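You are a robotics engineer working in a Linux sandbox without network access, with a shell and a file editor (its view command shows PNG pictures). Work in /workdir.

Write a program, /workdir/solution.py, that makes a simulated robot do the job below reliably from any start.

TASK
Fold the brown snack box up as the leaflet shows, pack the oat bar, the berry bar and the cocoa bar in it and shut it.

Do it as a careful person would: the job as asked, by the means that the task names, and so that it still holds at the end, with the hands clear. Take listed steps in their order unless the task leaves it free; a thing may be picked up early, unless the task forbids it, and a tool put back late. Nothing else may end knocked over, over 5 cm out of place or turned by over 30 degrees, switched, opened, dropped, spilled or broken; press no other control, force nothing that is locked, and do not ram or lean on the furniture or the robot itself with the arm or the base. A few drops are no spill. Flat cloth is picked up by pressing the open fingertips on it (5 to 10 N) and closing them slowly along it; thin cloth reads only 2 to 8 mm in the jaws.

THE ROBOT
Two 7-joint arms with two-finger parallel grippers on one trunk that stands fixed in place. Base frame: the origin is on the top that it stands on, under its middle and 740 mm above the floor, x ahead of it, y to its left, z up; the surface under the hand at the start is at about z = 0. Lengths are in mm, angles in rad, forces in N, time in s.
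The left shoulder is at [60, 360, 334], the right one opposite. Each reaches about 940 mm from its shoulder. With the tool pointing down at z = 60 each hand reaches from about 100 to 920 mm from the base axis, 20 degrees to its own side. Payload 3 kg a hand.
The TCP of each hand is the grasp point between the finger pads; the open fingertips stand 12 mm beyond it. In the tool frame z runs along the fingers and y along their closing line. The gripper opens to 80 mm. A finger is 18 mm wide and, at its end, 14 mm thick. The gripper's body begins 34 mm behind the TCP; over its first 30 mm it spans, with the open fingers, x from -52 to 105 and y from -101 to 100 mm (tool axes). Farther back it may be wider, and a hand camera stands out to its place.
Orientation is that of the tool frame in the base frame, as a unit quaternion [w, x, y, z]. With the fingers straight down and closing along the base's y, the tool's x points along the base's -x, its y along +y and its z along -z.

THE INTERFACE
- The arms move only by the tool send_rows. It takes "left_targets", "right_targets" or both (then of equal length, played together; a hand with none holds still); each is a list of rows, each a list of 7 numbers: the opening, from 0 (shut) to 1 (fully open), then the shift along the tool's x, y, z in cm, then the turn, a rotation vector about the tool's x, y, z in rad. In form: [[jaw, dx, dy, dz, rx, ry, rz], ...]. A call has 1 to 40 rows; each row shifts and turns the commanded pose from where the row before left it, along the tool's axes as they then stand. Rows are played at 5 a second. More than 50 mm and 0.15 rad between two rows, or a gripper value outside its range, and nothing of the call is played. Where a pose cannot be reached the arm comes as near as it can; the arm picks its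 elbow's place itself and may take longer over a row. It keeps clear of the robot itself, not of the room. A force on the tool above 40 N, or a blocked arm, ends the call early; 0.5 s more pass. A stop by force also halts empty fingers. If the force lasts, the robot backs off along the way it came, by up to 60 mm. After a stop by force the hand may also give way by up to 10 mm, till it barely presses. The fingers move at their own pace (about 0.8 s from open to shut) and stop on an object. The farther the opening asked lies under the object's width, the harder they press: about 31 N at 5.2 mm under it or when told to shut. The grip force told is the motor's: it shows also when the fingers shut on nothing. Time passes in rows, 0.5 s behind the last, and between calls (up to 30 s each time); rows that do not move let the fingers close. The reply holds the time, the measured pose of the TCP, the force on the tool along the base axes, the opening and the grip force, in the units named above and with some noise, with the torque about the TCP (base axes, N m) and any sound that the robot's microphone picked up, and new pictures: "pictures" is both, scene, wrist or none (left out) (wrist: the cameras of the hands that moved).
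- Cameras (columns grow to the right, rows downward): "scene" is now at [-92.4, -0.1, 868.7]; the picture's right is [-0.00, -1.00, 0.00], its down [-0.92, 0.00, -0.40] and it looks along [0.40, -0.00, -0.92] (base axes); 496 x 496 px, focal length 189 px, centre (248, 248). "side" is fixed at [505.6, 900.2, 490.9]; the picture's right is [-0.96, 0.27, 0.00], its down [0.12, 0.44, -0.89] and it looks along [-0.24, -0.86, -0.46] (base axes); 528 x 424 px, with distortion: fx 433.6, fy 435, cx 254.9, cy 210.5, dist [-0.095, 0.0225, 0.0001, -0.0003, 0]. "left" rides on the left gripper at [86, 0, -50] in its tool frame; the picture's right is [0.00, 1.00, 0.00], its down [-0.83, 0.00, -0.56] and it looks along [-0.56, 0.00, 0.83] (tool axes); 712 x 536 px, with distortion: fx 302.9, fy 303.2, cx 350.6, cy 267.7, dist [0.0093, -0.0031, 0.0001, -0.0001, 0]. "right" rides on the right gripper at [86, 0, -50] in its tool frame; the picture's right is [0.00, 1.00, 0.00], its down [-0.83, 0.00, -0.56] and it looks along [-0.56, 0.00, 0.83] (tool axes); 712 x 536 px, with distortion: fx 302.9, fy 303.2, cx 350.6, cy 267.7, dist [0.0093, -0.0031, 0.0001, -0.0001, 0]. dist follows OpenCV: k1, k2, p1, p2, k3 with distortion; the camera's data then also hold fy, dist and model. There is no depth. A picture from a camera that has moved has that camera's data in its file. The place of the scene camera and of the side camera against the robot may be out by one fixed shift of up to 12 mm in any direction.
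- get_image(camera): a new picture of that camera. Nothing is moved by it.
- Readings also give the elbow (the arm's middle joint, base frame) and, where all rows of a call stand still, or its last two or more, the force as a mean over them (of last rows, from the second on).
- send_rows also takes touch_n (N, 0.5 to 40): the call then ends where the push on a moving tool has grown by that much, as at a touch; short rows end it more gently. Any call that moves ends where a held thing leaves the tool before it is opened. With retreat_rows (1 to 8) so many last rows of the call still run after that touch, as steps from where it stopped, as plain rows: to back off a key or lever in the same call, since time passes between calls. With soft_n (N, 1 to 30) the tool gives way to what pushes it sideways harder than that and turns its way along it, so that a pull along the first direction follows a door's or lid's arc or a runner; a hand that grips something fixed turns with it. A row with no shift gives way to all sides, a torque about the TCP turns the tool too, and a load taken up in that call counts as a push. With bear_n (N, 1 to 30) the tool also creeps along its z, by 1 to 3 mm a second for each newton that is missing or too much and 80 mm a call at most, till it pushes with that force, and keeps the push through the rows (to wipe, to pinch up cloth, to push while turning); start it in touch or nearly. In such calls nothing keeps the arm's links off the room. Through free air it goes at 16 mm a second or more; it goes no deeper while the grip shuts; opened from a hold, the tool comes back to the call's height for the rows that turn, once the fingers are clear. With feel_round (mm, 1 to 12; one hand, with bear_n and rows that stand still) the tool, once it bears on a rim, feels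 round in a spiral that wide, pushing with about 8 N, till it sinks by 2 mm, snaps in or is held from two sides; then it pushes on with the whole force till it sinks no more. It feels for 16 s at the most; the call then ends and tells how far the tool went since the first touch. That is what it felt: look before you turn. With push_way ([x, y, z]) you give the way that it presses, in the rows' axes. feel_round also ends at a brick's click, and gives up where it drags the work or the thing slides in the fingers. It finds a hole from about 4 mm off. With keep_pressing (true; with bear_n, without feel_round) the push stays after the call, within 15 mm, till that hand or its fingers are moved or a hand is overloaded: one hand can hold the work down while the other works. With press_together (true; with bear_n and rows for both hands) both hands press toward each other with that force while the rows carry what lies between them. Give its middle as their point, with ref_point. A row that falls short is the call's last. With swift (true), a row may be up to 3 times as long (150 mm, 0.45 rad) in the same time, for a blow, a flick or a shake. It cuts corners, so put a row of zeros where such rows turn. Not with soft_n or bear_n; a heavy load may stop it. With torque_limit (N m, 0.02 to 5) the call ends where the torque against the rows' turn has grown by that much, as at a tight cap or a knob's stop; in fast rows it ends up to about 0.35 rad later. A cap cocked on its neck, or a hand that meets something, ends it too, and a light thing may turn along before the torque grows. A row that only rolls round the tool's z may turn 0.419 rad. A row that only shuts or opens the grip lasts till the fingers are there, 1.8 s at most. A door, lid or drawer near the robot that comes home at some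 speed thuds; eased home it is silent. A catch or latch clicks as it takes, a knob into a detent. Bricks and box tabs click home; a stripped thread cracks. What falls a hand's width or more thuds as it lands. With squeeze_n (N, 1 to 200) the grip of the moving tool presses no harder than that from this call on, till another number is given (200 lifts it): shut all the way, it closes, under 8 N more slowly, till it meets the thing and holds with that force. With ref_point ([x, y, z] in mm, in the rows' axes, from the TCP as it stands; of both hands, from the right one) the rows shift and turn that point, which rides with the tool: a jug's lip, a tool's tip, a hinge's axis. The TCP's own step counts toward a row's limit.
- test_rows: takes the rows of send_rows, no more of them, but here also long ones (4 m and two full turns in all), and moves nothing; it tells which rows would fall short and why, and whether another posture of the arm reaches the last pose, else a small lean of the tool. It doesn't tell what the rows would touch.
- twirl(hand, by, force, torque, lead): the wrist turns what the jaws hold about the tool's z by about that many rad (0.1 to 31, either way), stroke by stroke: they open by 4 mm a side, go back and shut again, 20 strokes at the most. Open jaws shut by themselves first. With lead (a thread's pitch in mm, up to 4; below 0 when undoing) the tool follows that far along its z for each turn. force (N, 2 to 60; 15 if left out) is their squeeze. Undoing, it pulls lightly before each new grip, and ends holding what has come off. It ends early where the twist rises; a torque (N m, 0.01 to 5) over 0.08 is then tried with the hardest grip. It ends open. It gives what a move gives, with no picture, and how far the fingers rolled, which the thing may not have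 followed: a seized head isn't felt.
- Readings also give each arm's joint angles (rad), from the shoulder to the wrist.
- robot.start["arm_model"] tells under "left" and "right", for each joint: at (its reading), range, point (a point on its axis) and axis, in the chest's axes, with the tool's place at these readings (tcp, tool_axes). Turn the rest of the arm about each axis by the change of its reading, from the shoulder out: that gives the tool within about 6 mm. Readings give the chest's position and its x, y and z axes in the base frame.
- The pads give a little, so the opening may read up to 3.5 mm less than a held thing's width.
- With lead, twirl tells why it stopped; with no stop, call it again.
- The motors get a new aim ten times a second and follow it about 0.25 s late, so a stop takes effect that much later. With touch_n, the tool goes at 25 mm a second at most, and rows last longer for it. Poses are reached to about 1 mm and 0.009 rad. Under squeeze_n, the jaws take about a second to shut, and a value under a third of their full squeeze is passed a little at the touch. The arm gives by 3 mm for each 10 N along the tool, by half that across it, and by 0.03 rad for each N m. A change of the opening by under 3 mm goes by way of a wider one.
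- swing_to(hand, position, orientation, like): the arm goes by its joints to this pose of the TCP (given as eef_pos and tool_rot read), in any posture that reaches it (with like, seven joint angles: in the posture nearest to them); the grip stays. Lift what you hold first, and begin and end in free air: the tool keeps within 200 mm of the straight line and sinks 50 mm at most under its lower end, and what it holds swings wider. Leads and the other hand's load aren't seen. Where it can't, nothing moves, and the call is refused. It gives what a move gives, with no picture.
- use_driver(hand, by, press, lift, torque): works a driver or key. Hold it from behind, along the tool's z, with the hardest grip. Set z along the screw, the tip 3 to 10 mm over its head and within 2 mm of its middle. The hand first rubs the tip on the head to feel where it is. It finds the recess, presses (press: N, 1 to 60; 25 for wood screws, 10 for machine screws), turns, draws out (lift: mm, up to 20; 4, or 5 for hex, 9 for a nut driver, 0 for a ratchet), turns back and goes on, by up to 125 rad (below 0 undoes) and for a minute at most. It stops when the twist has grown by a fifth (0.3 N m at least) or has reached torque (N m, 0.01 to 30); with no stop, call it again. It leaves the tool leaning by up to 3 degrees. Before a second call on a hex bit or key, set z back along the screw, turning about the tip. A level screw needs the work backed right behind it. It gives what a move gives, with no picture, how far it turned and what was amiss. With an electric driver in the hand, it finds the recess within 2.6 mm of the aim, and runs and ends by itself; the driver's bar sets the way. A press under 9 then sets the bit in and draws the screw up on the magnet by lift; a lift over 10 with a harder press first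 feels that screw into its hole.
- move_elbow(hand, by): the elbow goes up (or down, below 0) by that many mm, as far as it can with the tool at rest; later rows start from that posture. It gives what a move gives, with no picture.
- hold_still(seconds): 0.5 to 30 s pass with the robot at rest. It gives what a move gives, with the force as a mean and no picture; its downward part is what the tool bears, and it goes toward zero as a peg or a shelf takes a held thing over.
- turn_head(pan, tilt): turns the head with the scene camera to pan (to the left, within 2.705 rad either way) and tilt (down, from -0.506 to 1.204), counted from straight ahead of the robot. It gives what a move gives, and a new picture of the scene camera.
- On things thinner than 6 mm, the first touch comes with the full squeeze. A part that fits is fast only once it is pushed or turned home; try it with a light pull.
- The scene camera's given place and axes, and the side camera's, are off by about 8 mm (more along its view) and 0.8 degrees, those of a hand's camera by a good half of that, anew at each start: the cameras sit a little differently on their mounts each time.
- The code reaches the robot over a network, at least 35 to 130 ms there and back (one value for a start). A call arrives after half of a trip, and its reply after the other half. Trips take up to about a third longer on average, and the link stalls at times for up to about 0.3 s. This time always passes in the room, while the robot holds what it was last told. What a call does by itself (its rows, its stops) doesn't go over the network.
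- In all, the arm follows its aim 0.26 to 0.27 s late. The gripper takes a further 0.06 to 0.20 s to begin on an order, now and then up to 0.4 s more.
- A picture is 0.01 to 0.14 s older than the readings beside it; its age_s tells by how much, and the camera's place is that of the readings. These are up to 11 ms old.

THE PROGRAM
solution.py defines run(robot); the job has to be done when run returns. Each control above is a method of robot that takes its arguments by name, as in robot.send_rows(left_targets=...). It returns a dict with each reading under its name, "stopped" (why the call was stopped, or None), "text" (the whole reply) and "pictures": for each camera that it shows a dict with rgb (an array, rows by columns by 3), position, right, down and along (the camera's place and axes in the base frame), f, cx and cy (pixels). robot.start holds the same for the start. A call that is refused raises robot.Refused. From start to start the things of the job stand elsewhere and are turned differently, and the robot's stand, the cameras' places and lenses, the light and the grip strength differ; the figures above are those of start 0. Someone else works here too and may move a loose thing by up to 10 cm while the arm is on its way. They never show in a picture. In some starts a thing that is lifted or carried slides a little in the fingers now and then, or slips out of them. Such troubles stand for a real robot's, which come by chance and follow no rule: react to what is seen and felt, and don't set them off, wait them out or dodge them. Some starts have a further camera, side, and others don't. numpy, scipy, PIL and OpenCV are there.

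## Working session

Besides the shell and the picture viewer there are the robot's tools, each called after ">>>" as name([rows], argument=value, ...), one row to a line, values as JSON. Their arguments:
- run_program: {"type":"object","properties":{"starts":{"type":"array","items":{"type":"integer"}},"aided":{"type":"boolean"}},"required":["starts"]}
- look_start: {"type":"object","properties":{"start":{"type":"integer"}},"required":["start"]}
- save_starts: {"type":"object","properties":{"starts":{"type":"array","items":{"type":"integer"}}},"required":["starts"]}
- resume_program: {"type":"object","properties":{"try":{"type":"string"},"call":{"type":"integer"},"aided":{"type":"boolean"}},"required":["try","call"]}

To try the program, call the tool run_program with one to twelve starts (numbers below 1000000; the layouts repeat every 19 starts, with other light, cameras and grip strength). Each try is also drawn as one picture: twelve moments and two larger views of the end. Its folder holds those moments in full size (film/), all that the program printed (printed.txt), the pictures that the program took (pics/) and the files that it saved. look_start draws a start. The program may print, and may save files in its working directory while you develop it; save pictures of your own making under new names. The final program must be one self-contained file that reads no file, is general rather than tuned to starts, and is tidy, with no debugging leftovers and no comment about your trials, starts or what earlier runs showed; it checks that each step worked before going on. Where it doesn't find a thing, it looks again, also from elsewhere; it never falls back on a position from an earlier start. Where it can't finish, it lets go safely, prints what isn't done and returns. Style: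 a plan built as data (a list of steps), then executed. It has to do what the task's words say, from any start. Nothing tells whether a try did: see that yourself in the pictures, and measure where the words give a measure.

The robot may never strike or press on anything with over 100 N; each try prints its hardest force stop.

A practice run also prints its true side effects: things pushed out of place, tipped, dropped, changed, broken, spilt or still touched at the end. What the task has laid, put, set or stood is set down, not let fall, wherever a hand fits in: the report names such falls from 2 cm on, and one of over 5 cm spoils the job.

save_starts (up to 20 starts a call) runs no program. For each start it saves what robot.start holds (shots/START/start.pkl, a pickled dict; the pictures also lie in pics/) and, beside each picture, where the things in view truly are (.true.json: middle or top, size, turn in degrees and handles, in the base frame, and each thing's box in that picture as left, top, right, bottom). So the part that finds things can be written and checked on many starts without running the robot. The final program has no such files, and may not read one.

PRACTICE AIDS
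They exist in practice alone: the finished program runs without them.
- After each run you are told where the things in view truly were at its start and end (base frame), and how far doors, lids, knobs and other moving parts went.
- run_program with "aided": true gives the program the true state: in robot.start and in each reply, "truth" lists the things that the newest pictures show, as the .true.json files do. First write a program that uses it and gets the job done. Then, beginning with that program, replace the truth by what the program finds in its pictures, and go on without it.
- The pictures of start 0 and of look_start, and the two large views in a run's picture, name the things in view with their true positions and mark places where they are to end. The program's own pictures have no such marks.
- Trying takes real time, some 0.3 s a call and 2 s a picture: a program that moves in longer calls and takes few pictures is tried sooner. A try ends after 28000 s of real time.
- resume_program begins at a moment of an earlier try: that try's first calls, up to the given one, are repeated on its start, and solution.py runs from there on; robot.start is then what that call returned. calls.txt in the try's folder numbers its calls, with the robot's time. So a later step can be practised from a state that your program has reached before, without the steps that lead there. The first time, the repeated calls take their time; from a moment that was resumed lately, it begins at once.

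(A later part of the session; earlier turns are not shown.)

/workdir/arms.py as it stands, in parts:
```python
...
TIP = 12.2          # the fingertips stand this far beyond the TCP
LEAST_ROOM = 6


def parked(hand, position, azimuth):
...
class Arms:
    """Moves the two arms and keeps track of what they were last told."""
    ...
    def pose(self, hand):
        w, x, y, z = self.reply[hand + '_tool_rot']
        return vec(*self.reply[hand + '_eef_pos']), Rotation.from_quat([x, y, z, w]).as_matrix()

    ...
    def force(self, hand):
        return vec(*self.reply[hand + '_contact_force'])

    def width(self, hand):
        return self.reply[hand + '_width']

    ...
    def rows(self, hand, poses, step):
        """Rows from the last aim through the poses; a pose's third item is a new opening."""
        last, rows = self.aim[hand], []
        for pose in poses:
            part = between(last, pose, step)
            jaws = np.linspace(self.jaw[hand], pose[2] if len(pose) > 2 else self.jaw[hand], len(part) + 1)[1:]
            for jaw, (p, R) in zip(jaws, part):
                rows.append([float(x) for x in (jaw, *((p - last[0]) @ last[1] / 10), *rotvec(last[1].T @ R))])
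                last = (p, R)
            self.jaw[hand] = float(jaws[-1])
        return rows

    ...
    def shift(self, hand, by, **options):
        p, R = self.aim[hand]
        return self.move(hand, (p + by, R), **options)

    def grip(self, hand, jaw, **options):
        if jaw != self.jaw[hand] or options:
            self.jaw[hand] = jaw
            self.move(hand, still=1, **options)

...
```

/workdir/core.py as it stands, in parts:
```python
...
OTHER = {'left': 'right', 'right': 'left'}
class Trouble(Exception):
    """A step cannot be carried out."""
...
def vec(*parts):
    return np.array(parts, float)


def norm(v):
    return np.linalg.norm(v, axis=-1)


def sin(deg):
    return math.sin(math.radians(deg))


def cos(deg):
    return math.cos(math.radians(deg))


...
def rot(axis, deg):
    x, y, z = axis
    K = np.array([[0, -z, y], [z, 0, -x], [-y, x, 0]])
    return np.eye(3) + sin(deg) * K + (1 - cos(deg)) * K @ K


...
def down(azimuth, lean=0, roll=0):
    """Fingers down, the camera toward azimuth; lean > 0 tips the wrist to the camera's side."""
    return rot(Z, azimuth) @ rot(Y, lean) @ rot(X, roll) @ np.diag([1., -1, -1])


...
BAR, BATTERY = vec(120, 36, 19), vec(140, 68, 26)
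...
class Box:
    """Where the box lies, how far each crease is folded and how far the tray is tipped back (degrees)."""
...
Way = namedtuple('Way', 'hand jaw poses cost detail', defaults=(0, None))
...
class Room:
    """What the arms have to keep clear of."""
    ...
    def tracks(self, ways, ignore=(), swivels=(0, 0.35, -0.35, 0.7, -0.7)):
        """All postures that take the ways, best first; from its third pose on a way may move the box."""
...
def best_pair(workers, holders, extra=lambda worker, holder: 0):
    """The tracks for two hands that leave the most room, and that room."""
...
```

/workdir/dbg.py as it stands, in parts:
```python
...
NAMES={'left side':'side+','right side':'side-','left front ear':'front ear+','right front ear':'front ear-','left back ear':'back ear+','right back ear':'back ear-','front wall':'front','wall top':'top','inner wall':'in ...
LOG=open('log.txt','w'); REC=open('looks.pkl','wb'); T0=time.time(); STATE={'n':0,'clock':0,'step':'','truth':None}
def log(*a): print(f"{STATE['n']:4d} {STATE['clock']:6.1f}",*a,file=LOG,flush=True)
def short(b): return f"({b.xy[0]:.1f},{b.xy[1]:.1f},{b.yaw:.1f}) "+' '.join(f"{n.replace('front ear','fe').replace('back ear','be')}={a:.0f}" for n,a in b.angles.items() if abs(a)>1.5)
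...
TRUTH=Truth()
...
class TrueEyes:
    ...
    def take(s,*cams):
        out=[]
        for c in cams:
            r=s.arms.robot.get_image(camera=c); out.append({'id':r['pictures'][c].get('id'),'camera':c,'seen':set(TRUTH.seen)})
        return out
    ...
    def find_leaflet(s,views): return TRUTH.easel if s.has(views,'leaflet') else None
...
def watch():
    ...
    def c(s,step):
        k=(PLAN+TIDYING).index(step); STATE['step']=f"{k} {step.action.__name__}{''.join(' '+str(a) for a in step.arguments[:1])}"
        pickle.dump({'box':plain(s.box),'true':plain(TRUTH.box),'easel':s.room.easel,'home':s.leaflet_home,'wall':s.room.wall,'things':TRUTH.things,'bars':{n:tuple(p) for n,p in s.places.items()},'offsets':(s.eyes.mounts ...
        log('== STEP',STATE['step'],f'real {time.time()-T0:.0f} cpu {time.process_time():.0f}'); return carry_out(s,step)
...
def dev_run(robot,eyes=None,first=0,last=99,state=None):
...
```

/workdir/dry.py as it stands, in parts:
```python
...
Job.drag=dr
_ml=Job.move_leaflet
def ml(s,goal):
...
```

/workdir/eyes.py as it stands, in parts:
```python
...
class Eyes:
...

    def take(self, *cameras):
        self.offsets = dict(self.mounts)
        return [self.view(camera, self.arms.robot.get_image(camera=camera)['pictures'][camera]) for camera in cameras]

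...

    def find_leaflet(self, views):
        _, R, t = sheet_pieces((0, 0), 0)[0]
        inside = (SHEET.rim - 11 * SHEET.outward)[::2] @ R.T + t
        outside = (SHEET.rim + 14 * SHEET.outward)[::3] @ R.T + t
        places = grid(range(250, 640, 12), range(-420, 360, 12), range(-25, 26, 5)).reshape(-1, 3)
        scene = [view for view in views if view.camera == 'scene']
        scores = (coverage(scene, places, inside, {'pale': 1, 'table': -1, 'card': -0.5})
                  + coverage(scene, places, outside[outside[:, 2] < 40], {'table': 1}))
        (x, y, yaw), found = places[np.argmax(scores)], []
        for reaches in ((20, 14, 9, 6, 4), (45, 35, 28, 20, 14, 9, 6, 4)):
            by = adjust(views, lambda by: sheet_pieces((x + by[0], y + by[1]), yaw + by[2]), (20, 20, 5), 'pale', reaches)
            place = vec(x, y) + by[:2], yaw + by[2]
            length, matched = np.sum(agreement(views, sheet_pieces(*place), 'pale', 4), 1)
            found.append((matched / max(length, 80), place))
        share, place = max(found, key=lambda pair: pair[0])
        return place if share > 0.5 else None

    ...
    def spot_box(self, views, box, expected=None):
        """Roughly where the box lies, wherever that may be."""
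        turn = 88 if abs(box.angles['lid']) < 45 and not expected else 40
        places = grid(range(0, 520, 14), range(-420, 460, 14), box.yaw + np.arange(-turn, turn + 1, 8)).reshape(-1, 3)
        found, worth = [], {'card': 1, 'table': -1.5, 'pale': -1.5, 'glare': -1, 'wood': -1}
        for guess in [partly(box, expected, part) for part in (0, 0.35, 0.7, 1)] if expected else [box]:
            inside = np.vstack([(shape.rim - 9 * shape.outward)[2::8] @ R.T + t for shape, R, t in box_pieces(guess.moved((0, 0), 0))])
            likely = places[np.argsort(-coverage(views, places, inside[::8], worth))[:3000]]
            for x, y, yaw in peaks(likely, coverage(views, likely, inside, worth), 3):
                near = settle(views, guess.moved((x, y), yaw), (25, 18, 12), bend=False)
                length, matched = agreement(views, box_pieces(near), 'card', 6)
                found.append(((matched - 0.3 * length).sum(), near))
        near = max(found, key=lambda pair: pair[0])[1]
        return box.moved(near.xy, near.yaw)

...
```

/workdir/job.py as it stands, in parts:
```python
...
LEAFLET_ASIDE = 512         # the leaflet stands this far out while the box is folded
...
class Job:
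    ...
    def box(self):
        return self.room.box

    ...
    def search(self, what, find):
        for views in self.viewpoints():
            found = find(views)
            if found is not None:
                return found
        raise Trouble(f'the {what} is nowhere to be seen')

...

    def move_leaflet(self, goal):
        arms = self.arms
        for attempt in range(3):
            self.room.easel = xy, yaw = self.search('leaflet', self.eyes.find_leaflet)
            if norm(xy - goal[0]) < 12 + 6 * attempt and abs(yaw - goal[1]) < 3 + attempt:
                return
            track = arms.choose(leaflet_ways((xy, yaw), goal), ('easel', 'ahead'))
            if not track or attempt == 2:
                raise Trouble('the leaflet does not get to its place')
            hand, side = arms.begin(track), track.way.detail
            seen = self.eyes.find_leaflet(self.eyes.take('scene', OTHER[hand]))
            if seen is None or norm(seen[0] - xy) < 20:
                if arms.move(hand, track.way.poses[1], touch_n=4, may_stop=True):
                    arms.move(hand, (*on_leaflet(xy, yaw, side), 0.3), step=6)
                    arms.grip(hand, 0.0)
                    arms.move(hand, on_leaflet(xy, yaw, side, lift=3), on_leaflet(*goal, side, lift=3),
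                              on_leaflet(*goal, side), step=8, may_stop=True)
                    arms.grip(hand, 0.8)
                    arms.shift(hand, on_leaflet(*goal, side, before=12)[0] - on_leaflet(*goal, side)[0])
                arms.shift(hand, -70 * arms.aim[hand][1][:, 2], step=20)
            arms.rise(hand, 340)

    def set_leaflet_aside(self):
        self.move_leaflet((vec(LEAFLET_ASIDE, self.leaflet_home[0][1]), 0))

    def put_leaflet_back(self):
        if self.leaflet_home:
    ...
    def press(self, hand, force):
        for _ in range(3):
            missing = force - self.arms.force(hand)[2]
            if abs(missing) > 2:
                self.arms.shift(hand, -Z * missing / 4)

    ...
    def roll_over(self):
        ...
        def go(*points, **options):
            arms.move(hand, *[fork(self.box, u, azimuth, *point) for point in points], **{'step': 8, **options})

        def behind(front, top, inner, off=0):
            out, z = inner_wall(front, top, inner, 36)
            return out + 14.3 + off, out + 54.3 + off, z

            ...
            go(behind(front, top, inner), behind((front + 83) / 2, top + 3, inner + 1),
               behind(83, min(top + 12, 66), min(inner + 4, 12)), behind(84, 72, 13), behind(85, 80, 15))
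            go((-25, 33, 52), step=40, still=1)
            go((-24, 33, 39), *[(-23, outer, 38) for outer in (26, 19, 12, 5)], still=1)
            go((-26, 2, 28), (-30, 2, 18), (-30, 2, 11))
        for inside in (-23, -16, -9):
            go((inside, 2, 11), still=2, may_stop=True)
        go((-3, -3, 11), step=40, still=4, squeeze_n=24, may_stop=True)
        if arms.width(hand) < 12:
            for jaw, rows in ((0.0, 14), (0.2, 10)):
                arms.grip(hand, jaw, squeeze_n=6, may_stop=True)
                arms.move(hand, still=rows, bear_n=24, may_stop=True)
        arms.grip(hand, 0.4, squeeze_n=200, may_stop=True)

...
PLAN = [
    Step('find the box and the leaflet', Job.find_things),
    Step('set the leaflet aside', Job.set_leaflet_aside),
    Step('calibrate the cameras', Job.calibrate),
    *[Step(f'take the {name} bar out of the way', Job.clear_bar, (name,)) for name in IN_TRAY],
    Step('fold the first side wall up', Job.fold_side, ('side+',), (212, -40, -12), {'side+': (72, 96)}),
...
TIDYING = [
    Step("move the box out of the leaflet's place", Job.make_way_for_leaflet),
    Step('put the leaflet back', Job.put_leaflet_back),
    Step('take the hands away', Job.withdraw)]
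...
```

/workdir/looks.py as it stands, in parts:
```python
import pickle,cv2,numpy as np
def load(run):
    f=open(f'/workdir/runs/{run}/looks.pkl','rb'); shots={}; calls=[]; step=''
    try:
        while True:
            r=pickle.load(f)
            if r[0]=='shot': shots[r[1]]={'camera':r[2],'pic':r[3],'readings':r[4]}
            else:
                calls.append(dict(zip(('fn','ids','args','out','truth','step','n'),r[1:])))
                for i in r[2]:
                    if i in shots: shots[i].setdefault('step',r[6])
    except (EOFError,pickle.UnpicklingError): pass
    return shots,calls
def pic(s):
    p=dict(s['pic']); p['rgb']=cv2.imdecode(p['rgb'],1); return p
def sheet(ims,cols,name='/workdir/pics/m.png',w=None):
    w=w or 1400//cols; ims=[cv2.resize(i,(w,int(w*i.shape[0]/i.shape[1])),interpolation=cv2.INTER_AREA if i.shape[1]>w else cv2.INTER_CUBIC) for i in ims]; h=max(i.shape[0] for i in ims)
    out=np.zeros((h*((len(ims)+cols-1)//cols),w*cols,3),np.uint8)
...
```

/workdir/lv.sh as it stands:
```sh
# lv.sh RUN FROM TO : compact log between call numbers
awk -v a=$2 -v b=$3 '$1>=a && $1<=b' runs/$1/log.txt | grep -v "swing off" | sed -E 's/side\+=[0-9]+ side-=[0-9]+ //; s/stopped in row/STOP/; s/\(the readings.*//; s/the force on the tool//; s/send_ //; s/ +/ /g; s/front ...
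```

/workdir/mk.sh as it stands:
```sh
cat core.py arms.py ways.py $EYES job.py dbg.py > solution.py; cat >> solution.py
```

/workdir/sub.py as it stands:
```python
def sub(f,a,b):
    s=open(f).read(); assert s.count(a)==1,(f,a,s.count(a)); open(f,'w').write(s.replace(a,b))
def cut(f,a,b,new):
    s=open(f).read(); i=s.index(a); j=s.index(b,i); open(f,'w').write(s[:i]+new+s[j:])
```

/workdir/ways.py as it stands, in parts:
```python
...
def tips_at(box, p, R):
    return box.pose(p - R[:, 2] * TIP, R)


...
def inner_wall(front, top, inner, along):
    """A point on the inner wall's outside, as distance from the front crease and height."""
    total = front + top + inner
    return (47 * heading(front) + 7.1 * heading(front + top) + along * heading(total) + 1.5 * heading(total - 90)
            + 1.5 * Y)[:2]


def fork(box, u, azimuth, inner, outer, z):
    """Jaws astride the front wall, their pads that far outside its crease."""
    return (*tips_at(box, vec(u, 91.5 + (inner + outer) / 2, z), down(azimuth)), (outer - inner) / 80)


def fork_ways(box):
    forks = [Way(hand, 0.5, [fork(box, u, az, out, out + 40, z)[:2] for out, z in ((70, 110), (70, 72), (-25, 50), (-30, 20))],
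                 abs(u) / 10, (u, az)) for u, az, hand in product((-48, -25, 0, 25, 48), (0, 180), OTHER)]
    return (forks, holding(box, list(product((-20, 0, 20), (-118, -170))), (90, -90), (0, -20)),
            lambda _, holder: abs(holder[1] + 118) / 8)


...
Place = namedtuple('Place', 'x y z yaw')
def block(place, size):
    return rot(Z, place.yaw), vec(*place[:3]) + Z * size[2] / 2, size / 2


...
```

```bash
cd /workdir; ls -la runs/*/looks.pkl | awk '{print $9,int($5/1e6)}' | tr '\n' ' '; echo; for s in 70 21 57 67 58; do echo == $s; grep "@@" runs/108_start$s/log.txt | head -20 | sed -E 's/ +/ /g; s/be\+=[0-9]+ be-=[0-9]+ //; s/side/s/g' | cut -c1-200; done
```

```text
runs/086_start35/looks.pkl 18 runs/087_start21/looks.pkl 2 runs/088_start21/looks.pkl 8 runs/089_start35/looks.pkl 0 runs/090_start23/looks.pkl 40 runs/090_start27/looks.pkl 32 runs/090_start36/looks.pkl 33 runs/091_start27/looks.pkl 4 runs/093_start46/looks.pkl 3 runs/094_start8/looks.pkl 6 runs/095_start8/looks.pkl 8 runs/096_start8/looks.pkl 9 runs/097_start8/looks.pkl 9 runs/098_start8/looks.pkl 7 runs/099_start8/looks.pkl 10 runs/102_start66/looks.pkl 15 runs/102_start74/looks.pkl 25 runs/103_start57/looks.pkl 3 runs/104_start74/looks.pkl 0 runs/105_start70/looks.pkl 36 runs/106_start70/looks.pkl 4 runs/107_start65/looks.pkl 0 runs/108_start71/looks.pkl 25 
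== 70
 327 639.8 @@ down (284.2,-58.2,-0.0) s+=92 s-=91 fe+=91 fe-=86 front=90 top=98 inner=48 | tcp [25.3 76.3 24.6] F [0.8 1.7 4.1] w 32.7 grip 3.1 hold 1.0
 330 641.3 @@ -23 (283.8,-58.0,0.0) s+=90 s-=90 fe+=90 fe-=86 front=88 top=96 inner=55 | tcp [25.6 79.1 24.5] F [-0.2 -0.1 1.4] w 39.1 grip 0.3 hold 1.4
 333 642.6 @@ -16 (284.4,-58.2,-0.2) s+=90 s-=90 fe+=90 fe-=86 front=89 top=96 inner=63 | tcp [25.3 81.9 24.6] F [-0.4 -1.8 3.6] w 22.6 grip 13.4 hold 0.3
 336 644.0 @@ -9 (284.2,-54.7,-0.0) s+=90 s-=90 fe+=90 fe-=86 front=89 top=92 inner=68 | tcp [25.2 82.6 25. ] F [-0.7 -1.9 5.1] w 22.1 grip 18.7 hold 0.3
 339 645.7 @@ sq (284.2,-54.7,-0.0) s+=89 s-=89 fe+=90 fe-=86 front=89 top=91 inner=71 | tcp [25.2 82.9 25. ] F [ 0.4 -0.7 6.4] w 21.4 grip 17.8 hold 1.0
 344 648.8 @@ REMEDY repress (284.2,-54.7,-0.0) s+=89 s-=89 fe+=90 fe-=86 front=89 top=86 inner=77 | tcp [25.3 83.2 24.9] F [-2.6 -0.2 4.7] w 20.0 grip 19.5 hold 17.2
 347 650.3 @@ REMEDY fwd (284.2,-54.7,-0.0) s+=89 s-=89 fe+=90 fe-=86 front=89 top=84 inner=81 | tcp [25.4 84.1 25.2] F [-2.3 -4.6 4.1] w 19.1 grip 17.1 hold 18.5
 350 652.4 @@ REMEDY up (284.2,-54.7,-0.0) s+=88 s-=88 fe+=90 fe-=86 front=90 top=70 inner=104 | tcp [25.5 86.9 25.7] F [-0.8 2.1 2.8] w 12.5 grip 16.5 hold 18.5
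 354 655.5 @@ -23 (284.2,-55.5,-0.1) s+=88 s-=88 fe+=92 fe-=86 front=91 top=76 inner=79 | tcp [24.5 79.3 23.9] F [ 1.5 10.8 7.2] w 27.2 grip 6.2 hold 18.8
 357 656.8 @@ -16 (283.8,-56.0,0.0) s+=88 s-=88 fe+=92 fe-=86 front=91 top=78 inner=87 | tcp [24.9 82.8 23.7] F [1.9 8.5 3.9] w 19.9 grip 6.5 hold 18.6
 360 658.7 @@ -9 (283.8,-56.0,0.0) s+=88 s-=88 fe+=91 fe-=86 front=90 top=75 inner=94 | tcp [24.8 84.6 24. ] F [0.5 3.9 2.4] w 16.8 grip 13.4 hold 19.3
 363 660.5 @@ sq (283.8,-56.0,0.0) s+=88 s-=88 fe+=91 fe-=86 front=90 top=75 inner=94 | tcp [24.8 84.7 24. ] F [0.6 4.5 1. ] w 16.6 grip 13.7 hold 19.0
 365 660.5 @@ REMEDY again (283.8,-56.0,0.0) s+=88 s-=88 fe+=91 fe-=86 front=90 top=75 inner=94 | tcp [24.8 84.7 24. ] F [0.6 4.5 1. ] w 16.6 grip 13.7 hold 19.0
 369 664.1 @@ -23 (283.9,-56.5,-0.1) s+=88 s-=88 fe+=92 fe-=86 front=91 top=74 inner=80 | tcp [25.2 78.9 24.9] F [0. 9.1 5.6] w 27.4 grip 5.5 hold 19.3
 372 665.4 @@ -16 (283.8,-56.7,0.0) s+=88 s-=88 fe+=92 fe-=86 front=91 top=77 inner=88 | tcp [25.1 82.8 24.5] F [2.3 7.6 4.2] w 19.9 grip 5.6 hold 18.3
 375 667.3 @@ -9 (283.8,-56.7,0.0) s+=88 s-=88 fe+=91 fe-=86 front=90 top=75 inner=94 | tcp [24.9 84.8 24.9] F [3.2 4.2 1.2] w 16.6 grip 12.5 hold 19.2
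 378 669.1 @@ sq (283.8,-56.7,0.0) s+=88 s-=88 fe+=91 fe-=86 front=90 top=69 inner=106 | tcp [24.8 86.5 24.7] F [-0.6 7.4 5.4] w 12.2 grip 17.6 hold 18.7
 380 669.1 @@ REMEDY again (283.8,-56.7,0.0) s+=88 s-=88 fe+=91 fe-=86 front=90 top=68 inner=107 | tcp [24.8 86.5 24.7] F [-0.6 7.4 5.4] w 12.2 grip 17.6 hold 18.7
 408 711.7 @@ down (282.8,-59.2,0.0) s+=83 s-=83 fe+=88 fe-=86 front=84 top=45 inner=64 | tcp [25.3 78.7 22.5] F [ 0.1 0.4 -0.5] w 34.1 grip 5.9 hold 0.5
 411 713.6 @@ -23 (283.4,-57.5,-0.3) s+=84 s-=84 fe+=88 fe-=86 front=82 top=33 inner=80 back=-2 lid=2 | tcp [24.5 81.3 22.1] F [ 0.1 -0.6 -0.1] w 31.5 grip 19.8 hold 2.1
== 21
 413 803.6 @@ down (283.6,-58.2,-0.2) s+=90 s-=90 fe+=90 fe-=90 front=90 top=98 inner=50 | tcp [22.8 76.5 23.5] F [ 0.5 -1.4 3.8] w 32.6 grip 1.7 hold 0.8
 416 805.2 @@ -23 (283.4,-57.9,-0.2) s+=90 s-=90 fe+=90 fe-=90 front=89 top=94 inner=62 | tcp [23.3 79.7 25.4] F [ 0.1 -0.5 2.7] w 37.9 grip 1.1 hold -0.4
 419 806.6 @@ -16 (284.0,-57.6,-0.0) s+=89 s-=90 fe+=90 fe-=90 front=89 top=91 inner=70 | tcp [23.5 82.6 24.4] F [-0.2 -1. 2.8] w 22.0 grip 14.6 hold -0.6
 422 808.6 @@ -9 (283.7,-54.9,-0.2) s+=89 s-=90 fe+=90 fe-=90 front=89 top=81 inner=84 | tcp [23. 83.6 24.7] F [-0.9 -0.1 3.5] w 18.7 grip 21.9 hold -0.5
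 425 810.4 @@ sq (283.7,-54.9,-0.2) s+=88 s-=90 fe+=90 fe-=90 front=90 top=78 inner=89 | tcp [23.3 84.5 24.8] F [0.6 0. 2.2] w 17.6 grip 19.1 hold 0.4
 429 812.3 @@ REMEDY repress (283.7,-54.9,-0.2) s+=88 s-=90 fe+=90 fe-=90 front=90 top=76 inner=93 | tcp [23.3 84.9 24.8] F [-0.6 1.3 2.9] w 16.9 grip 17.2 hold 17.2
 432 813.9 @@ REMEDY fwd (283.7,-54.9,-0.2) s+=88 s-=90 fe+=90 fe-=90 front=89 top=75 inner=95 | tcp [23.3 85.5 24.8] F [-1.9 -2.2 3.3] w 15.6 grip 14.6 hold 17.8
 435 815.6 @@ REMEDY up (283.7,-54.5,-0.3) s+=88 s-=90 fe+=90 fe-=90 front=90 top=72 inner=108 | tcp [23.1 87.9 26.1] F [ 1.5 2.6 -0.6] w 9.3 grip 23.4 hold 16.9
== 57
 384 767.5 @@ down (282.9,-60.2,0.0) s+=90 s-=84 fe+=90 fe-=90 front=88 top=97 inner=52 | tcp [25.5 77.4 23.7] F [0.2 0.4 0.5] w 32.4 grip 3.0 hold 0.9
 387 769.0 @@ -23 (284.1,-61.2,-0.0) s+=89 s-=84 fe+=90 fe-=90 front=88 top=90 inner=67 | tcp [25.8 80.8 24. ] F [-0.4 -0.2 1. ] w 25.6 grip 1.3 hold 0.5
 390 770.5 @@ -16 (283.6,-59.5,0.2) s+=89 s-=84 fe+=90 fe-=90 front=89 top=87 inner=76 | tcp [25.5 83. 24.4] F [-0.6 0.5 3.4] w 20.8 grip 10.9 hold -0.8
 393 772.1 @@ -9 (283.4,-58.3,0.3) s+=88 s-=84 fe+=90 fe-=90 front=89 top=77 inner=91 | tcp [25.7 84.8 25. ] F [-0.8 -0.3 5.7] w 17.3 grip 19.8 hold 0.6
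 396 774.0 @@ sq (283.4,-58.1,0.2) s+=88 s-=84 fe+=90 fe-=90 front=89 top=75 inner=95 | tcp [25.6 85.4 24.7] F [-1.2 -1.3 5.6] w 15.8 grip 16.5 hold 0.5
 400 776.6 @@ REMEDY repress (283.4,-58.3,0.3) s+=88 s-=84 fe+=90 fe-=90 front=90 top=73 inner=107 | tcp [25.5 88.1 24.5] F [0.6 5.9 5.4] w 9.0 grip 26.3 hold 17.7
== 67
 375 760.3 @@ down (283.8,-56.0,0.0) s+=90 s-=90 fe+=90 fe-=86 front=89 top=97 inner=50 | tcp [23.1 77.5 25. ] F [0.2 1.3 4.8] w 32.4 grip 3.0 hold 0.8
 378 761.7 @@ -23 (283.8,-55.2,0.0) s+=90 s-=90 fe+=90 fe-=86 front=89 top=97 inner=57 | tcp [23.6 79.6 23.9] F [ 0.7 -1.4 3.1] w 27.7 grip 3.3 hold -0.6
 381 763.3 @@ -16 (283.7,-54.7,-0.1) s+=89 s-=89 fe+=90 fe-=86 front=89 top=88 inner=74 | tcp [23.4 82.9 25.1] F [ 1. -2.8 1.8] w 20.8 grip 16.1 hold 1.0
 384 765.5 @@ -9 (284.6,-55.0,-0.2) s+=88 s-=88 fe+=90 fe-=86 front=90 top=70 inner=109 | tcp [23.2 88.4 25.1] F [ 0.5 -0.2 0.1] w 14.0 grip 1.0 hold -0.7
 387 767.4 @@ sq (285.1,-56.3,-0.3) s+=88 s-=88 fe+=90 fe-=86 front=90 top=73 inner=107 | tcp [23.2 88.3 25. ] F [-0.2 0.4 3.6] w 9.2 grip 21.0 hold 0.2
== 58
 329 667.3 @@ down (283.4,-58.3,0.3) s+=90 s-=90 fe+=90 fe-=85 front=89 top=97 inner=51 | tcp [27.2 77.7 24.5] F [ 1.2 -1.5 4.7] w 32.3 grip 1.7 hold 1.4
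 332 669.3 @@ -23 (282.8,-58.0,0.6) s+=90 s-=90 fe+=90 fe-=85 front=89 top=97 inner=60 | tcp [26.9 80.9 24.1] F [-0.2 -0.6 1.4] w 25.7 grip 3.3 hold 0.6
 335 671.3 @@ -16 (283.1,-57.0,0.5) s+=89 s-=89 fe+=90 fe-=85 front=89 top=90 inner=72 | tcp [27.1 83. 24.4] F [-1.2 -1.5 3. ] w 21.7 grip 13.4 hold 1.0
 338 673.3 @@ -9 (282.8,-55.0,0.6) s+=88 s-=88 fe+=91 fe-=85 front=90 top=73 inner=96 | tcp [27.1 85. 25.1] F [-0.9 3.2 7.2] w 15.6 grip 17.2 hold 0.9
 341 675.2 @@ sq (282.6,-57.5,0.3) s+=88 s-=88 fe+=90 fe-=85 front=90 top=74 inner=106 | tcp [27.2 88.4 24.4] F [-0.8 1.9 3.5] w 9.3 grip 23.6 hold 0.2
```

```bash
cd /workdir; sh lv.sh 108_start71 0 50 170 | sed 's/np.float64//; s/array//'; echo; sh lv.sh 108_start21 0 42 170 | grep -v "^ *[0-9]* [0-9.]* swing" | sed 's/np.float64//; s/array//'
```

```text
 0 0.0 == STEP 0 find_things real 0 cpu 1
 1 1.4 l [399.1 540.4 360. ] F [-0.1 0. -0.5] w 80.1
 2 2.7 r [623. 87. 360.5] F [0. 0.3 0.5] w 80.1
 3 4.2 swing l [279.9 529.9 380.1] F [ 0.1 -1.4 -0.4] w 80.1
 4 7.6 swing r [ 329.5 -378.5 369.8] F [ 0.5 0.1 -0.6] w 80.1
 7 7.6 find_leaflet [1, 2, 3] (([434.5, 126.8]), (-2.7679073702986394)) err [ 0.5 26.8] -0.8 3.1s
 7 7.6 fit_box [1, 2, 3] (55.6,175.1,-1.4) err [-0.4 2.1] -0.4 [48. 47.] 0.6s
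 7 7.6 find_box [1, 2, 3] (55.6,175.1,-1.4) err [-0.4 2.1] -0.4 [48. 47.] 4.2s
 7 7.6 find_wall [1, 2, 3] -514 0.3s
 7 7.6 == STEP 1 set_leaflet_aside real 18 cpu 6
 7 7.6 find_leaflet [1, 2, 3] (([433.6, 107.9]), (-2.7936794350957452)) err [-0.4 7.9] -0.8 2.3s
 7 7.6 begin 196 l[1] ah17 ea-4
 8 14.8 l [215.1 360.3 379.9] F [-0.7 0.2 0.1] w 64.0
 9 17.5 swing l [442.8 -59.7 315.2] F [0.2 0.6 0.5] w 64.0
 11 17.5 find_leaflet [4, 5] (([436.8, 105.5]), (-2.84648427287662)) err [2.8 5.5] -0.8 2.8s
 12 22.8 l [408.4 -58.5 253.8] F [-0.1 0.1 0.3] w 64.0 touch_n=4
 13 24.0 l [420. -58.6 248.4] F [-0.1 1. -0.4] w 24.1
 14 25.0 l [420. -58.7 248.2] F [ 0.2 -0.1 0.8] w 3.0
 15 28.3 l [498.4 -35.9 249.9] F [-1.7 -0.3 4.6] w 3.0
 16 30.1 l [498.5 -35.8 249.4] F [-0.2 0.2 0. ] w 64.2
 17 30.9 l [487.4 -36.4 253.3] F [-1.2 -0.8 -0.6] w 64.2
 18 32.4 l [521.3 -33.9 316.2] F [-0.8 1.1 0.5] w 64.2
 19 33.2 l [520.8 -34.2 340.1] F [-0.5 0.1 -0.5] w 64.2
 20 36.2 swing l [215.1 360.9 380.4] F [ 0.3 -0.7 0.2] w 64.2
 23 36.2 find_leaflet [6, 7, 8] (([506.8, 176.6]), (-0.7732535598024033)) err [72.8 76.6] 1.2 7.3s
 23 36.2 begin 225 l[1] ah16 ea-4
 24 41.7 swing l [514.1 13.2 315.4] F [-0.3 0.8 -0.7] w 64.2
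 26 41.7 find_leaflet [9, 10] (([516.9, 125.5]), (0.011571707424447686)) err [1.9 6.5] 0.0 3.2s
 27 44.5 l [513.9 13.7 339.9] F [-0.7 0.2 0.4] w 64.2
 28 47.3 swing l [214.6 360.4 380. ] F [0.1 0.5 0.5] w 64.2
 31 47.3 find_leaflet [11, 12, 13] (([507.8, 171.2]), (-0.5559981201086668)) err [-7.2 52.2] -0.6 5.8s
 31 47.3 !! TROUBLE the leaflet does not get to its place
 31 47.3 find_leaflet [11, 12, 13] (([502.3, 191.1]), (-0.7152234948010546)) err [-12.7 72.1] -0.7 5.4s
 31 47.3 begin 221 l[1] ah16 ea-4
 32 54.1 swing l [509.5 27.5 315.8] F [ 0.9 0.5 -0.9] w 64.2
 34 54.1 find_leaflet [14, 15] (([516.5, 144.4]), (-0.06967950397819672)) err [ 1.5 25.4] -0.1 4.1s
 35 56.7 l [509.5 27.7 339.8] F [0.1 0.2 0.2] w 64.2
 36 59.5 swing l [215.1 360. 380.3] F [0.5 0.1 0.3] w 64.2
 39 59.5 find_leaflet [16, 17, 18] (([506.9, 176.8]), (-0.7385335122685552)) err [-8.1 57.8] -0.7 3.3s
 39 59.5 begin 225 l[1] ah16 ea-4
 40 65.1 swing l [514.5 13.2 315.2] F [ 0. -0.1 0.5] w 64.2
 42 65.1 find_leaflet [19, 20] (([516.7, 125.8]), (0.027779881877621204)) err [1.7 6.8] 0.0 3.5s
 43 67.5 l [514.2 13.9 340.6] F [-0.2 0.4 -0.8] w 64.2
 44 70.4 swing l [214.9 360.7 379.7] F [-0.3 0.4 -0.1] w 64.2
 47 70.4 find_leaflet [21, 22, 23] (([507.9, 172.4]), (-0.5996671680720893)) err [-7.1 53.4] -0.6 5.8s
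 47 70.4 !! TROUBLE the leaflet does not get to its place
 47 70.4 find_leaflet [21, 22, 23] (([502.5, 192.4]), (-0.7260902932645794)) err [-12.5 73.4] -0.7 5.2s
 47 70.4 begin 221 l[1] ah16 ea-4
 48 77.1 swing l [509.6 29. 315.3] F [-0.2 -0.3 -0.3] w 64.2
 50 77.1 find_leaflet [24, 25] (([506.4, 109.3]), (0.39638173845331415)) err [-8.6 -9.7] 0.4 5.0s

 0 0.0 == STEP 0 find_things real 0 cpu 1
 1 1.2 l [521.8 180.1 359.2] F [0.4 1.1 0. ] w 79.9
 2 2.2 r [ 478. -282.8 359.9] F [-0.4 -0.5 -0.3] w 80.2
 7 6.6 find_leaflet [1, 2, 3] (([ 481.7, -143.4]), (-3.096871918895885)) err [ 4.7 -4.4] -0.1 5.3s
 7 6.6 fit_box [1, 2, 3] (197.9,-167.4,-19.1) err [6.5 2.4] -0.2 [165. 163.] 1.7s
 7 6.6 find_box [1, 2, 3] (197.9,-167.4,-19.1) err [6.5 2.4] -0.2 [165. 163.] 12.8s
 7 6.6 find_wall [1, 2, 3] -762 0.5s
 7 6.6 == STEP 1 set_leaflet_aside real 29 cpu 6
 7 6.6 find_leaflet [1, 2, 3] (([ 484.1, -141.8]), (-3.1305706675784126)) err [ 7.1 -2.8] -0.1 3.6s
 7 6.6 begin 217 r[-1] ah16 ea-4
 8 14.1 r [ 193.6 -155.7 369.5] F [0.6 0.4 0. ] w 63.9
 11 16.9 find_leaflet [4, 5] (([ 484.9, -119.2]), (-2.8079455562981885)) err [ 7.9 19.8] 0.2 6.1s
 12 19.9 r [323.1 134.1 340.2] F [ 0.3 -0.3 -0.6] w 63.9
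 16 22.7 find_leaflet [6, 7, 8] (([ 481.6, -143.4]), (-3.076529944750147)) err [ 4.6 -4.4] -0.1 3.5s
 16 22.7 begin 215 r[-1] ah16 ea-4
 19 27.9 find_leaflet [9, 10] (([ 484.6, -120.7]), (-2.8162517495589565)) err [ 7.6 18.3] 0.2 6.3s
 20 30.6 r [321.6 132.9 340.6] F [-0.4 0.1 -0.1] w 63.9
 24 33.4 find_leaflet [11, 12, 13] (([ 481.5, -142.8]), (-3.080962593566432)) err [ 4.5 -3.8] -0.1 5.5s
 24 33.4 !! TROUBLE the leaflet does not get to its place
 24 33.4 find_leaflet [11, 12, 13] (([ 481.5, -142.8]), (-3.080962593566432)) err [ 4.5 -3.8] -0.1 4.2s
 24 33.4 begin 215 r[-1] ah16 ea-4
 27 40.6 find_leaflet [14, 15] (([ 484.4, -119.6]), (-2.827154658626754)) err [ 7.4 19.4] 0.2 5.0s
 28 43.9 r [320.9 133.4 338.6] F [ 0.4 0.1 -0.1] w 63.9
 32 47.4 find_leaflet [16, 17, 18] (([ 481.7, -141.1]), (-3.108529589348003)) err [ 4.7 -2.1] -0.1 7.2s
 32 47.4 begin 215 r[-1] ah16 ea-4
 35 53.7 find_leaflet [19, 20] (([ 480.1, -138.9]), (-2.8003627498276535)) err [3.1 0.1] 0.2 5.7s
 36 58.9 r [289.2 127.8 253.5] F [-0.2 -1.1 -0.4] w 63.9 touch_n=4
 37 59.9 r [298. 127.2 248.5] F [-0.2 0.3 0.7] w 24.3
 38 60.9 r [298. 127.3 248.6] F [-0.7 0.2 0.4] w 3.0
 39 62.7 r [328.6 136.9 251.4] F [2.4 0.1 2.6] w 3.1
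 40 64.5 r [328.4 136.9 251.5] F [-0.1 -1. 0.2] w 64.4
 41 65.3 r [315.6 133.7 254.6] F [-0.2 0.3 -0.4] w 64.4
 42 66.7 r [347.8 143.8 316.5] F [ 0.3 -1.1 0. ] w 64.4
```

```bash
cd /workdir; cat > p3.py <<'E'
from sub import *
sub('eyes.py','''    def take(self, *cameras):
        self.offsets = dict(self.mounts)
''','''    def take(self, *cameras):
''')
sub('eyes.py','''    def find_leaflet(self, views):
''','''    def find_leaflet(self, views):
        self.offsets = dict(self.mounts)
''')
sub('eyes.py','''wherever that may be."""
''','''wherever that may be."""
        self.offsets = dict(self.mounts)
''')
sub('job.py','''    def move_leaflet(self, goal):
        arms = self.arms
        for attempt in range(3):
            self.room.easel = xy, yaw = self.search('leaflet', self.eyes.find_leaflet)
''','''    def move_leaflet(self, home=None):
        """Sets the leaflet down at its home, or else straight out of the way."""
        arms = self.arms
        for attempt in range(3):
            self.room.easel = xy, yaw = self.search('leaflet', self.eyes.find_leaflet)
            goal = home or (vec(LEAFLET_ASIDE, xy[1]), 0)
''')
sub('job.py','norm(seen[0] - xy) < 20:','norm((seen[0] - xy) * (1, 1 if home else 0.2)) < 20:')
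sub('job.py','''    def set_leaflet_aside(self):
        self.move_leaflet((vec(LEAFLET_ASIDE, self.leaflet_home[0][1]), 0))

''','')
sub('job.py','Job.set_leaflet_aside','Job.move_leaflet')
cut('ways.py','def fork(box','    return (forks,','''def fork(box, u, azimuth, inner, outer, z, tilt=0):
    """Jaws astride the front wall, their pads that far outside its crease; a tilt lowers the outer finger."""
    opening = (outer - inner) / cos(tilt)
    middle = vec(u, 91.5 + (inner + outer) / 2, z - opening * sin(tilt) / 2)
    return (*tips_at(box, middle, rot(X, -tilt) @ down(azimuth)), opening / 80)


# The fork's way from above the leaning wall to the foot of the upright one.
ROLL_WAY = [(-2, 42, 52, 28), (-10, 24, 52, 28), (-28, 4, 53, 28), (-23, 5, 38), (-26, 2, 28), (-30, 2, 18), (-30, 2, 11)]


def fork_ways(box):
    forks = [Way(hand, 0.5, [fork(box, u, az, *at)[:2] for at in ((70, 110, 110), (70, 110, 64), *ROLL_WAY[::2])],
                 abs(u) / 10, (u, az)) for u, az, hand in product((-48, -25, 0, 25, 48), (0, 180), OTHER)]
''')
cut('job.py','        def behind(front, top, inner, off=0):','        if arms.width(hand) < 12:\n            for jaw','''        def lean(outward, upward):
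            missing = (arms.force(hand) @ self.box.R + (0, outward, upward)) * (0, 1, 1)
            arms.shift(hand, self.box.R @ missing * 0.35, still=3, may_stop=True)

        front, top, inner = (self.box.angles[name] for name in chain)
        if front > 70:
            go((-30, 28, 80), (-30, 28, 52), (-26, 12, 38), step=20)
            go(*ROLL_WAY[3:])
        else:
            out, z = np.maximum(inner_wall(front, top, inner, 36), (-6, 64))
            go((out + 28, out + 68, z), step=40)
            go((2, 46, z), *ROLL_WAY)
        for inside, z in ((-23, 11), (-16, 12), (-9, 13.5)):
            go((inside, 2, z), still=2, may_stop=True)
            self.press(OTHER[hand], 18)
        go((-3, -3, 14), step=40, still=4, may_stop=True)
        for _ in range(6):
            if arms.width(hand) > 10.5:
                self.press(OTHER[hand], 22)
                lean(10, 2)
        lean(1, 0)
''')
sub('dbg.py',"REC=open('looks.pkl','wb')","REC=open('looks00.pkl','wb')")
sub('dbg.py',"        k=(PLAN+TIDYING).index(step); STATE","        global REC; k=(PLAN+TIDYING).index(step); REC=open(f'looks{k:02d}.pkl','ab'); STATE")
cut('looks.py','def load(run):','def pic(s)','''def load(run):
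    import glob
    shots={}; calls=[]
    for name in sorted(glob.glob(f'/workdir/runs/{run}/looks*.pkl')):
        f=open(name,'rb')
        try:
            while True:
                r=pickle.load(f)
                if r[0]=='shot': shots[r[1]]={'camera':r[2],'pic':r[3],'readings':r[4]}
                else:
                    calls.append(dict(zip(('fn','ids','args','out','truth','step','n'),r[1:])))
                    for i in r[2]:
                        if i in shots: shots[i].setdefault('step',r[6])
        except (EOFError,pickle.UnpicklingError): pass
    return shots,calls
''')
E
python p3.py; sed -i 's/looks.pkl/looks*.pkl/' mkdev.sh; sed -n '/def roll_over/,/def raise_back/p' job.py; cat > tfork.py <<'E'
exec(''.join(open('/workdir/'+f).read() for f in('core.py','arms.py','ways.py')))
for ey,wall in ((-150,-790),(100,-545),(0,-600)):
  for dx,dy,yaw in ((0,0,0),(8,5,2),(-8,-5,-2)):
    room=Room(); room.easel=(vec(514,ey),0); room.wall=wall; room.things={'battery':block(Place(450,ey+320,0,-78),BATTERY)}
    room.box=b=Box((285+dx,-60+dy),yaw,{'side+':83,'side-':83,'front ear+':85,'front ear-':85,'back ear+':85,'back ear-':85,'front':40,'top':44,'inner':3})
    w,h,e=fork_ways(b); W,H,r=best_pair(room.tracks(w),room.tracks(h),e)
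    print(ey,dx,W.way.hand,W.way.detail,H.way.detail,round(r),round(W.room),round(H.room))
E
OMP_NUM_THREADS=1 python tfork.py
```

```text
    def roll_over(self):
        """One finger rolls the inner wall in, the other backs the front wall; sliding down both, they set the tabs."""
        arms, chain = self.arms, ('front', 'top', 'inner')
        hand, (u, azimuth) = self.hold_for(*fork_ways(self.box), force=18, panels=chain)

        def go(*points, **options):
            arms.move(hand, *[fork(self.box, u, azimuth, *point) for point in points], **{'step': 8, **options})

        def lean(outward, upward):
            missing = (arms.force(hand) @ self.box.R + (0, outward, upward)) * (0, 1, 1)
            arms.shift(hand, self.box.R @ missing * 0.35, still=3, may_stop=True)

        front, top, inner = (self.box.angles[name] for name in chain)
        if front > 70:
            go((-30, 28, 80), (-30, 28, 52), (-26, 12, 38), step=20)
            go(*ROLL_WAY[3:])
        else:
            out, z = np.maximum(inner_wall(front, top, inner, 36), (-6, 64))
            go((out + 28, out + 68, z), step=40)
            go((2, 46, z), *ROLL_WAY)
        for inside, z in ((-23, 11), (-16, 12), (-9, 13.5)):
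            go((inside, 2, z), still=2, may_stop=True)
            self.press(OTHER[hand], 18)
        go((-3, -3, 14), step=40, still=4, may_stop=True)
        for _ in range(6):
            if arms.width(hand) > 10.5:
                self.press(OTHER[hand], 22)
                lean(10, 2)
        lean(1, 0)
        if arms.width(hand) < 12:
            for jaw, rows in ((0.0, 14), (0.2, 10)):
                arms.grip(hand, jaw, squeeze_n=6, may_stop=True)
                arms.move(hand, still=rows, bear_n=24, may_stop=True)
        arms.grip(hand, 0.4, squeeze_n=200, may_stop=True)

    def raise_back(self):
-150 0 left (25, 0) (20, -118, 90, -20) 22 28 22
-150 8 left (25, 180) (20, -118, 90, -20) 24 26 26
-150 -8 left (0, 0) (20, -170, -90, -20) 13 19 13
100 0 left (25, 0) (20, -118, 90, -20) 22 28 22
100 8 left (48, 180) (20, -118, 90, -20) 30 33 30
100 -8 left (0, 0) (20, -170, -90, -20) 13 19 13
0 0 left (25, 0) (20, -118, 90, -20) 22 28 22
0 8 left (25, 180) (20, -118, 90, -20) 24 26 26
0 -8 left (0, 0) (20, -170, -90, -20) 13 19 13
```

```bash
cd /workdir; cat > p4.py <<'E'
from sub import *
sub('arms.py','''            jaws = np.linspace(self.jaw[hand], pose[2] if len(pose) > 2 else self.jaw[hand], len(part) + 1)[1:]
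''','''            change = pose[2] - self.jaw[hand] if len(pose) > 2 else 0
            notches = max(1, int(abs(change) / LEAST_CHANGE))
            jaws = np.round(self.jaw[hand] + change * np.ceil(np.arange(1, len(part) + 1) * notches / len(part)) / notches, 3)
''')
sub('arms.py','LEAST_ROOM = 6\n','LEAST_ROOM = 6\nLEAST_CHANGE = 0.04  # of the opening; the fingers take a detour for less\n')
sub('ways.py','(-10, 24, 52, 28)','(-10, 22, 52, 28)')
sub('job.py','out + 68, z)','out + 72, z)')
E
python p4.py; EYES=eyes.py sh mk.sh <<'E'
ABORT={'left':None}
_move=Arms.move
def move(s,hand,*p,**k):
    on='roll_over' in STATE['step'] and OTHER[hand] in s.engaged and hand not in s.engaged and s.force(OTHER[hand])[2]>-5
    if on and ABORT['left'] is None: ABORT['left']=int(s.room.box.xy[0]*1000)%5
    if on and (k.get('still') in (2,4) or k.get('squeeze_n')==6) and ABORT['left']>=0:
        ABORT['left']-=1
        if ABORT['left']<0: s.grip(hand,0.45,may_stop=True); raise Trouble('forced abort at w=%.0f'%s.width(hand))
    if on and len(p)==8:
        for part in (p[:1],p[1:2],p[2:4],p[4:5],p[5:]):
            r=_move(s,hand,*part,**k); s.robot.get_image(camera=OTHER[hand]); log('@@',short(TRUTH.box))
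        return r
    return _move(s,hand,*p,**k)
Arms.move=move
def run(robot): dev_run(robot, Eyes)
E
python -c "import solution" && rm -f log.txt looks*.pkl
```

```text
(no output)
```

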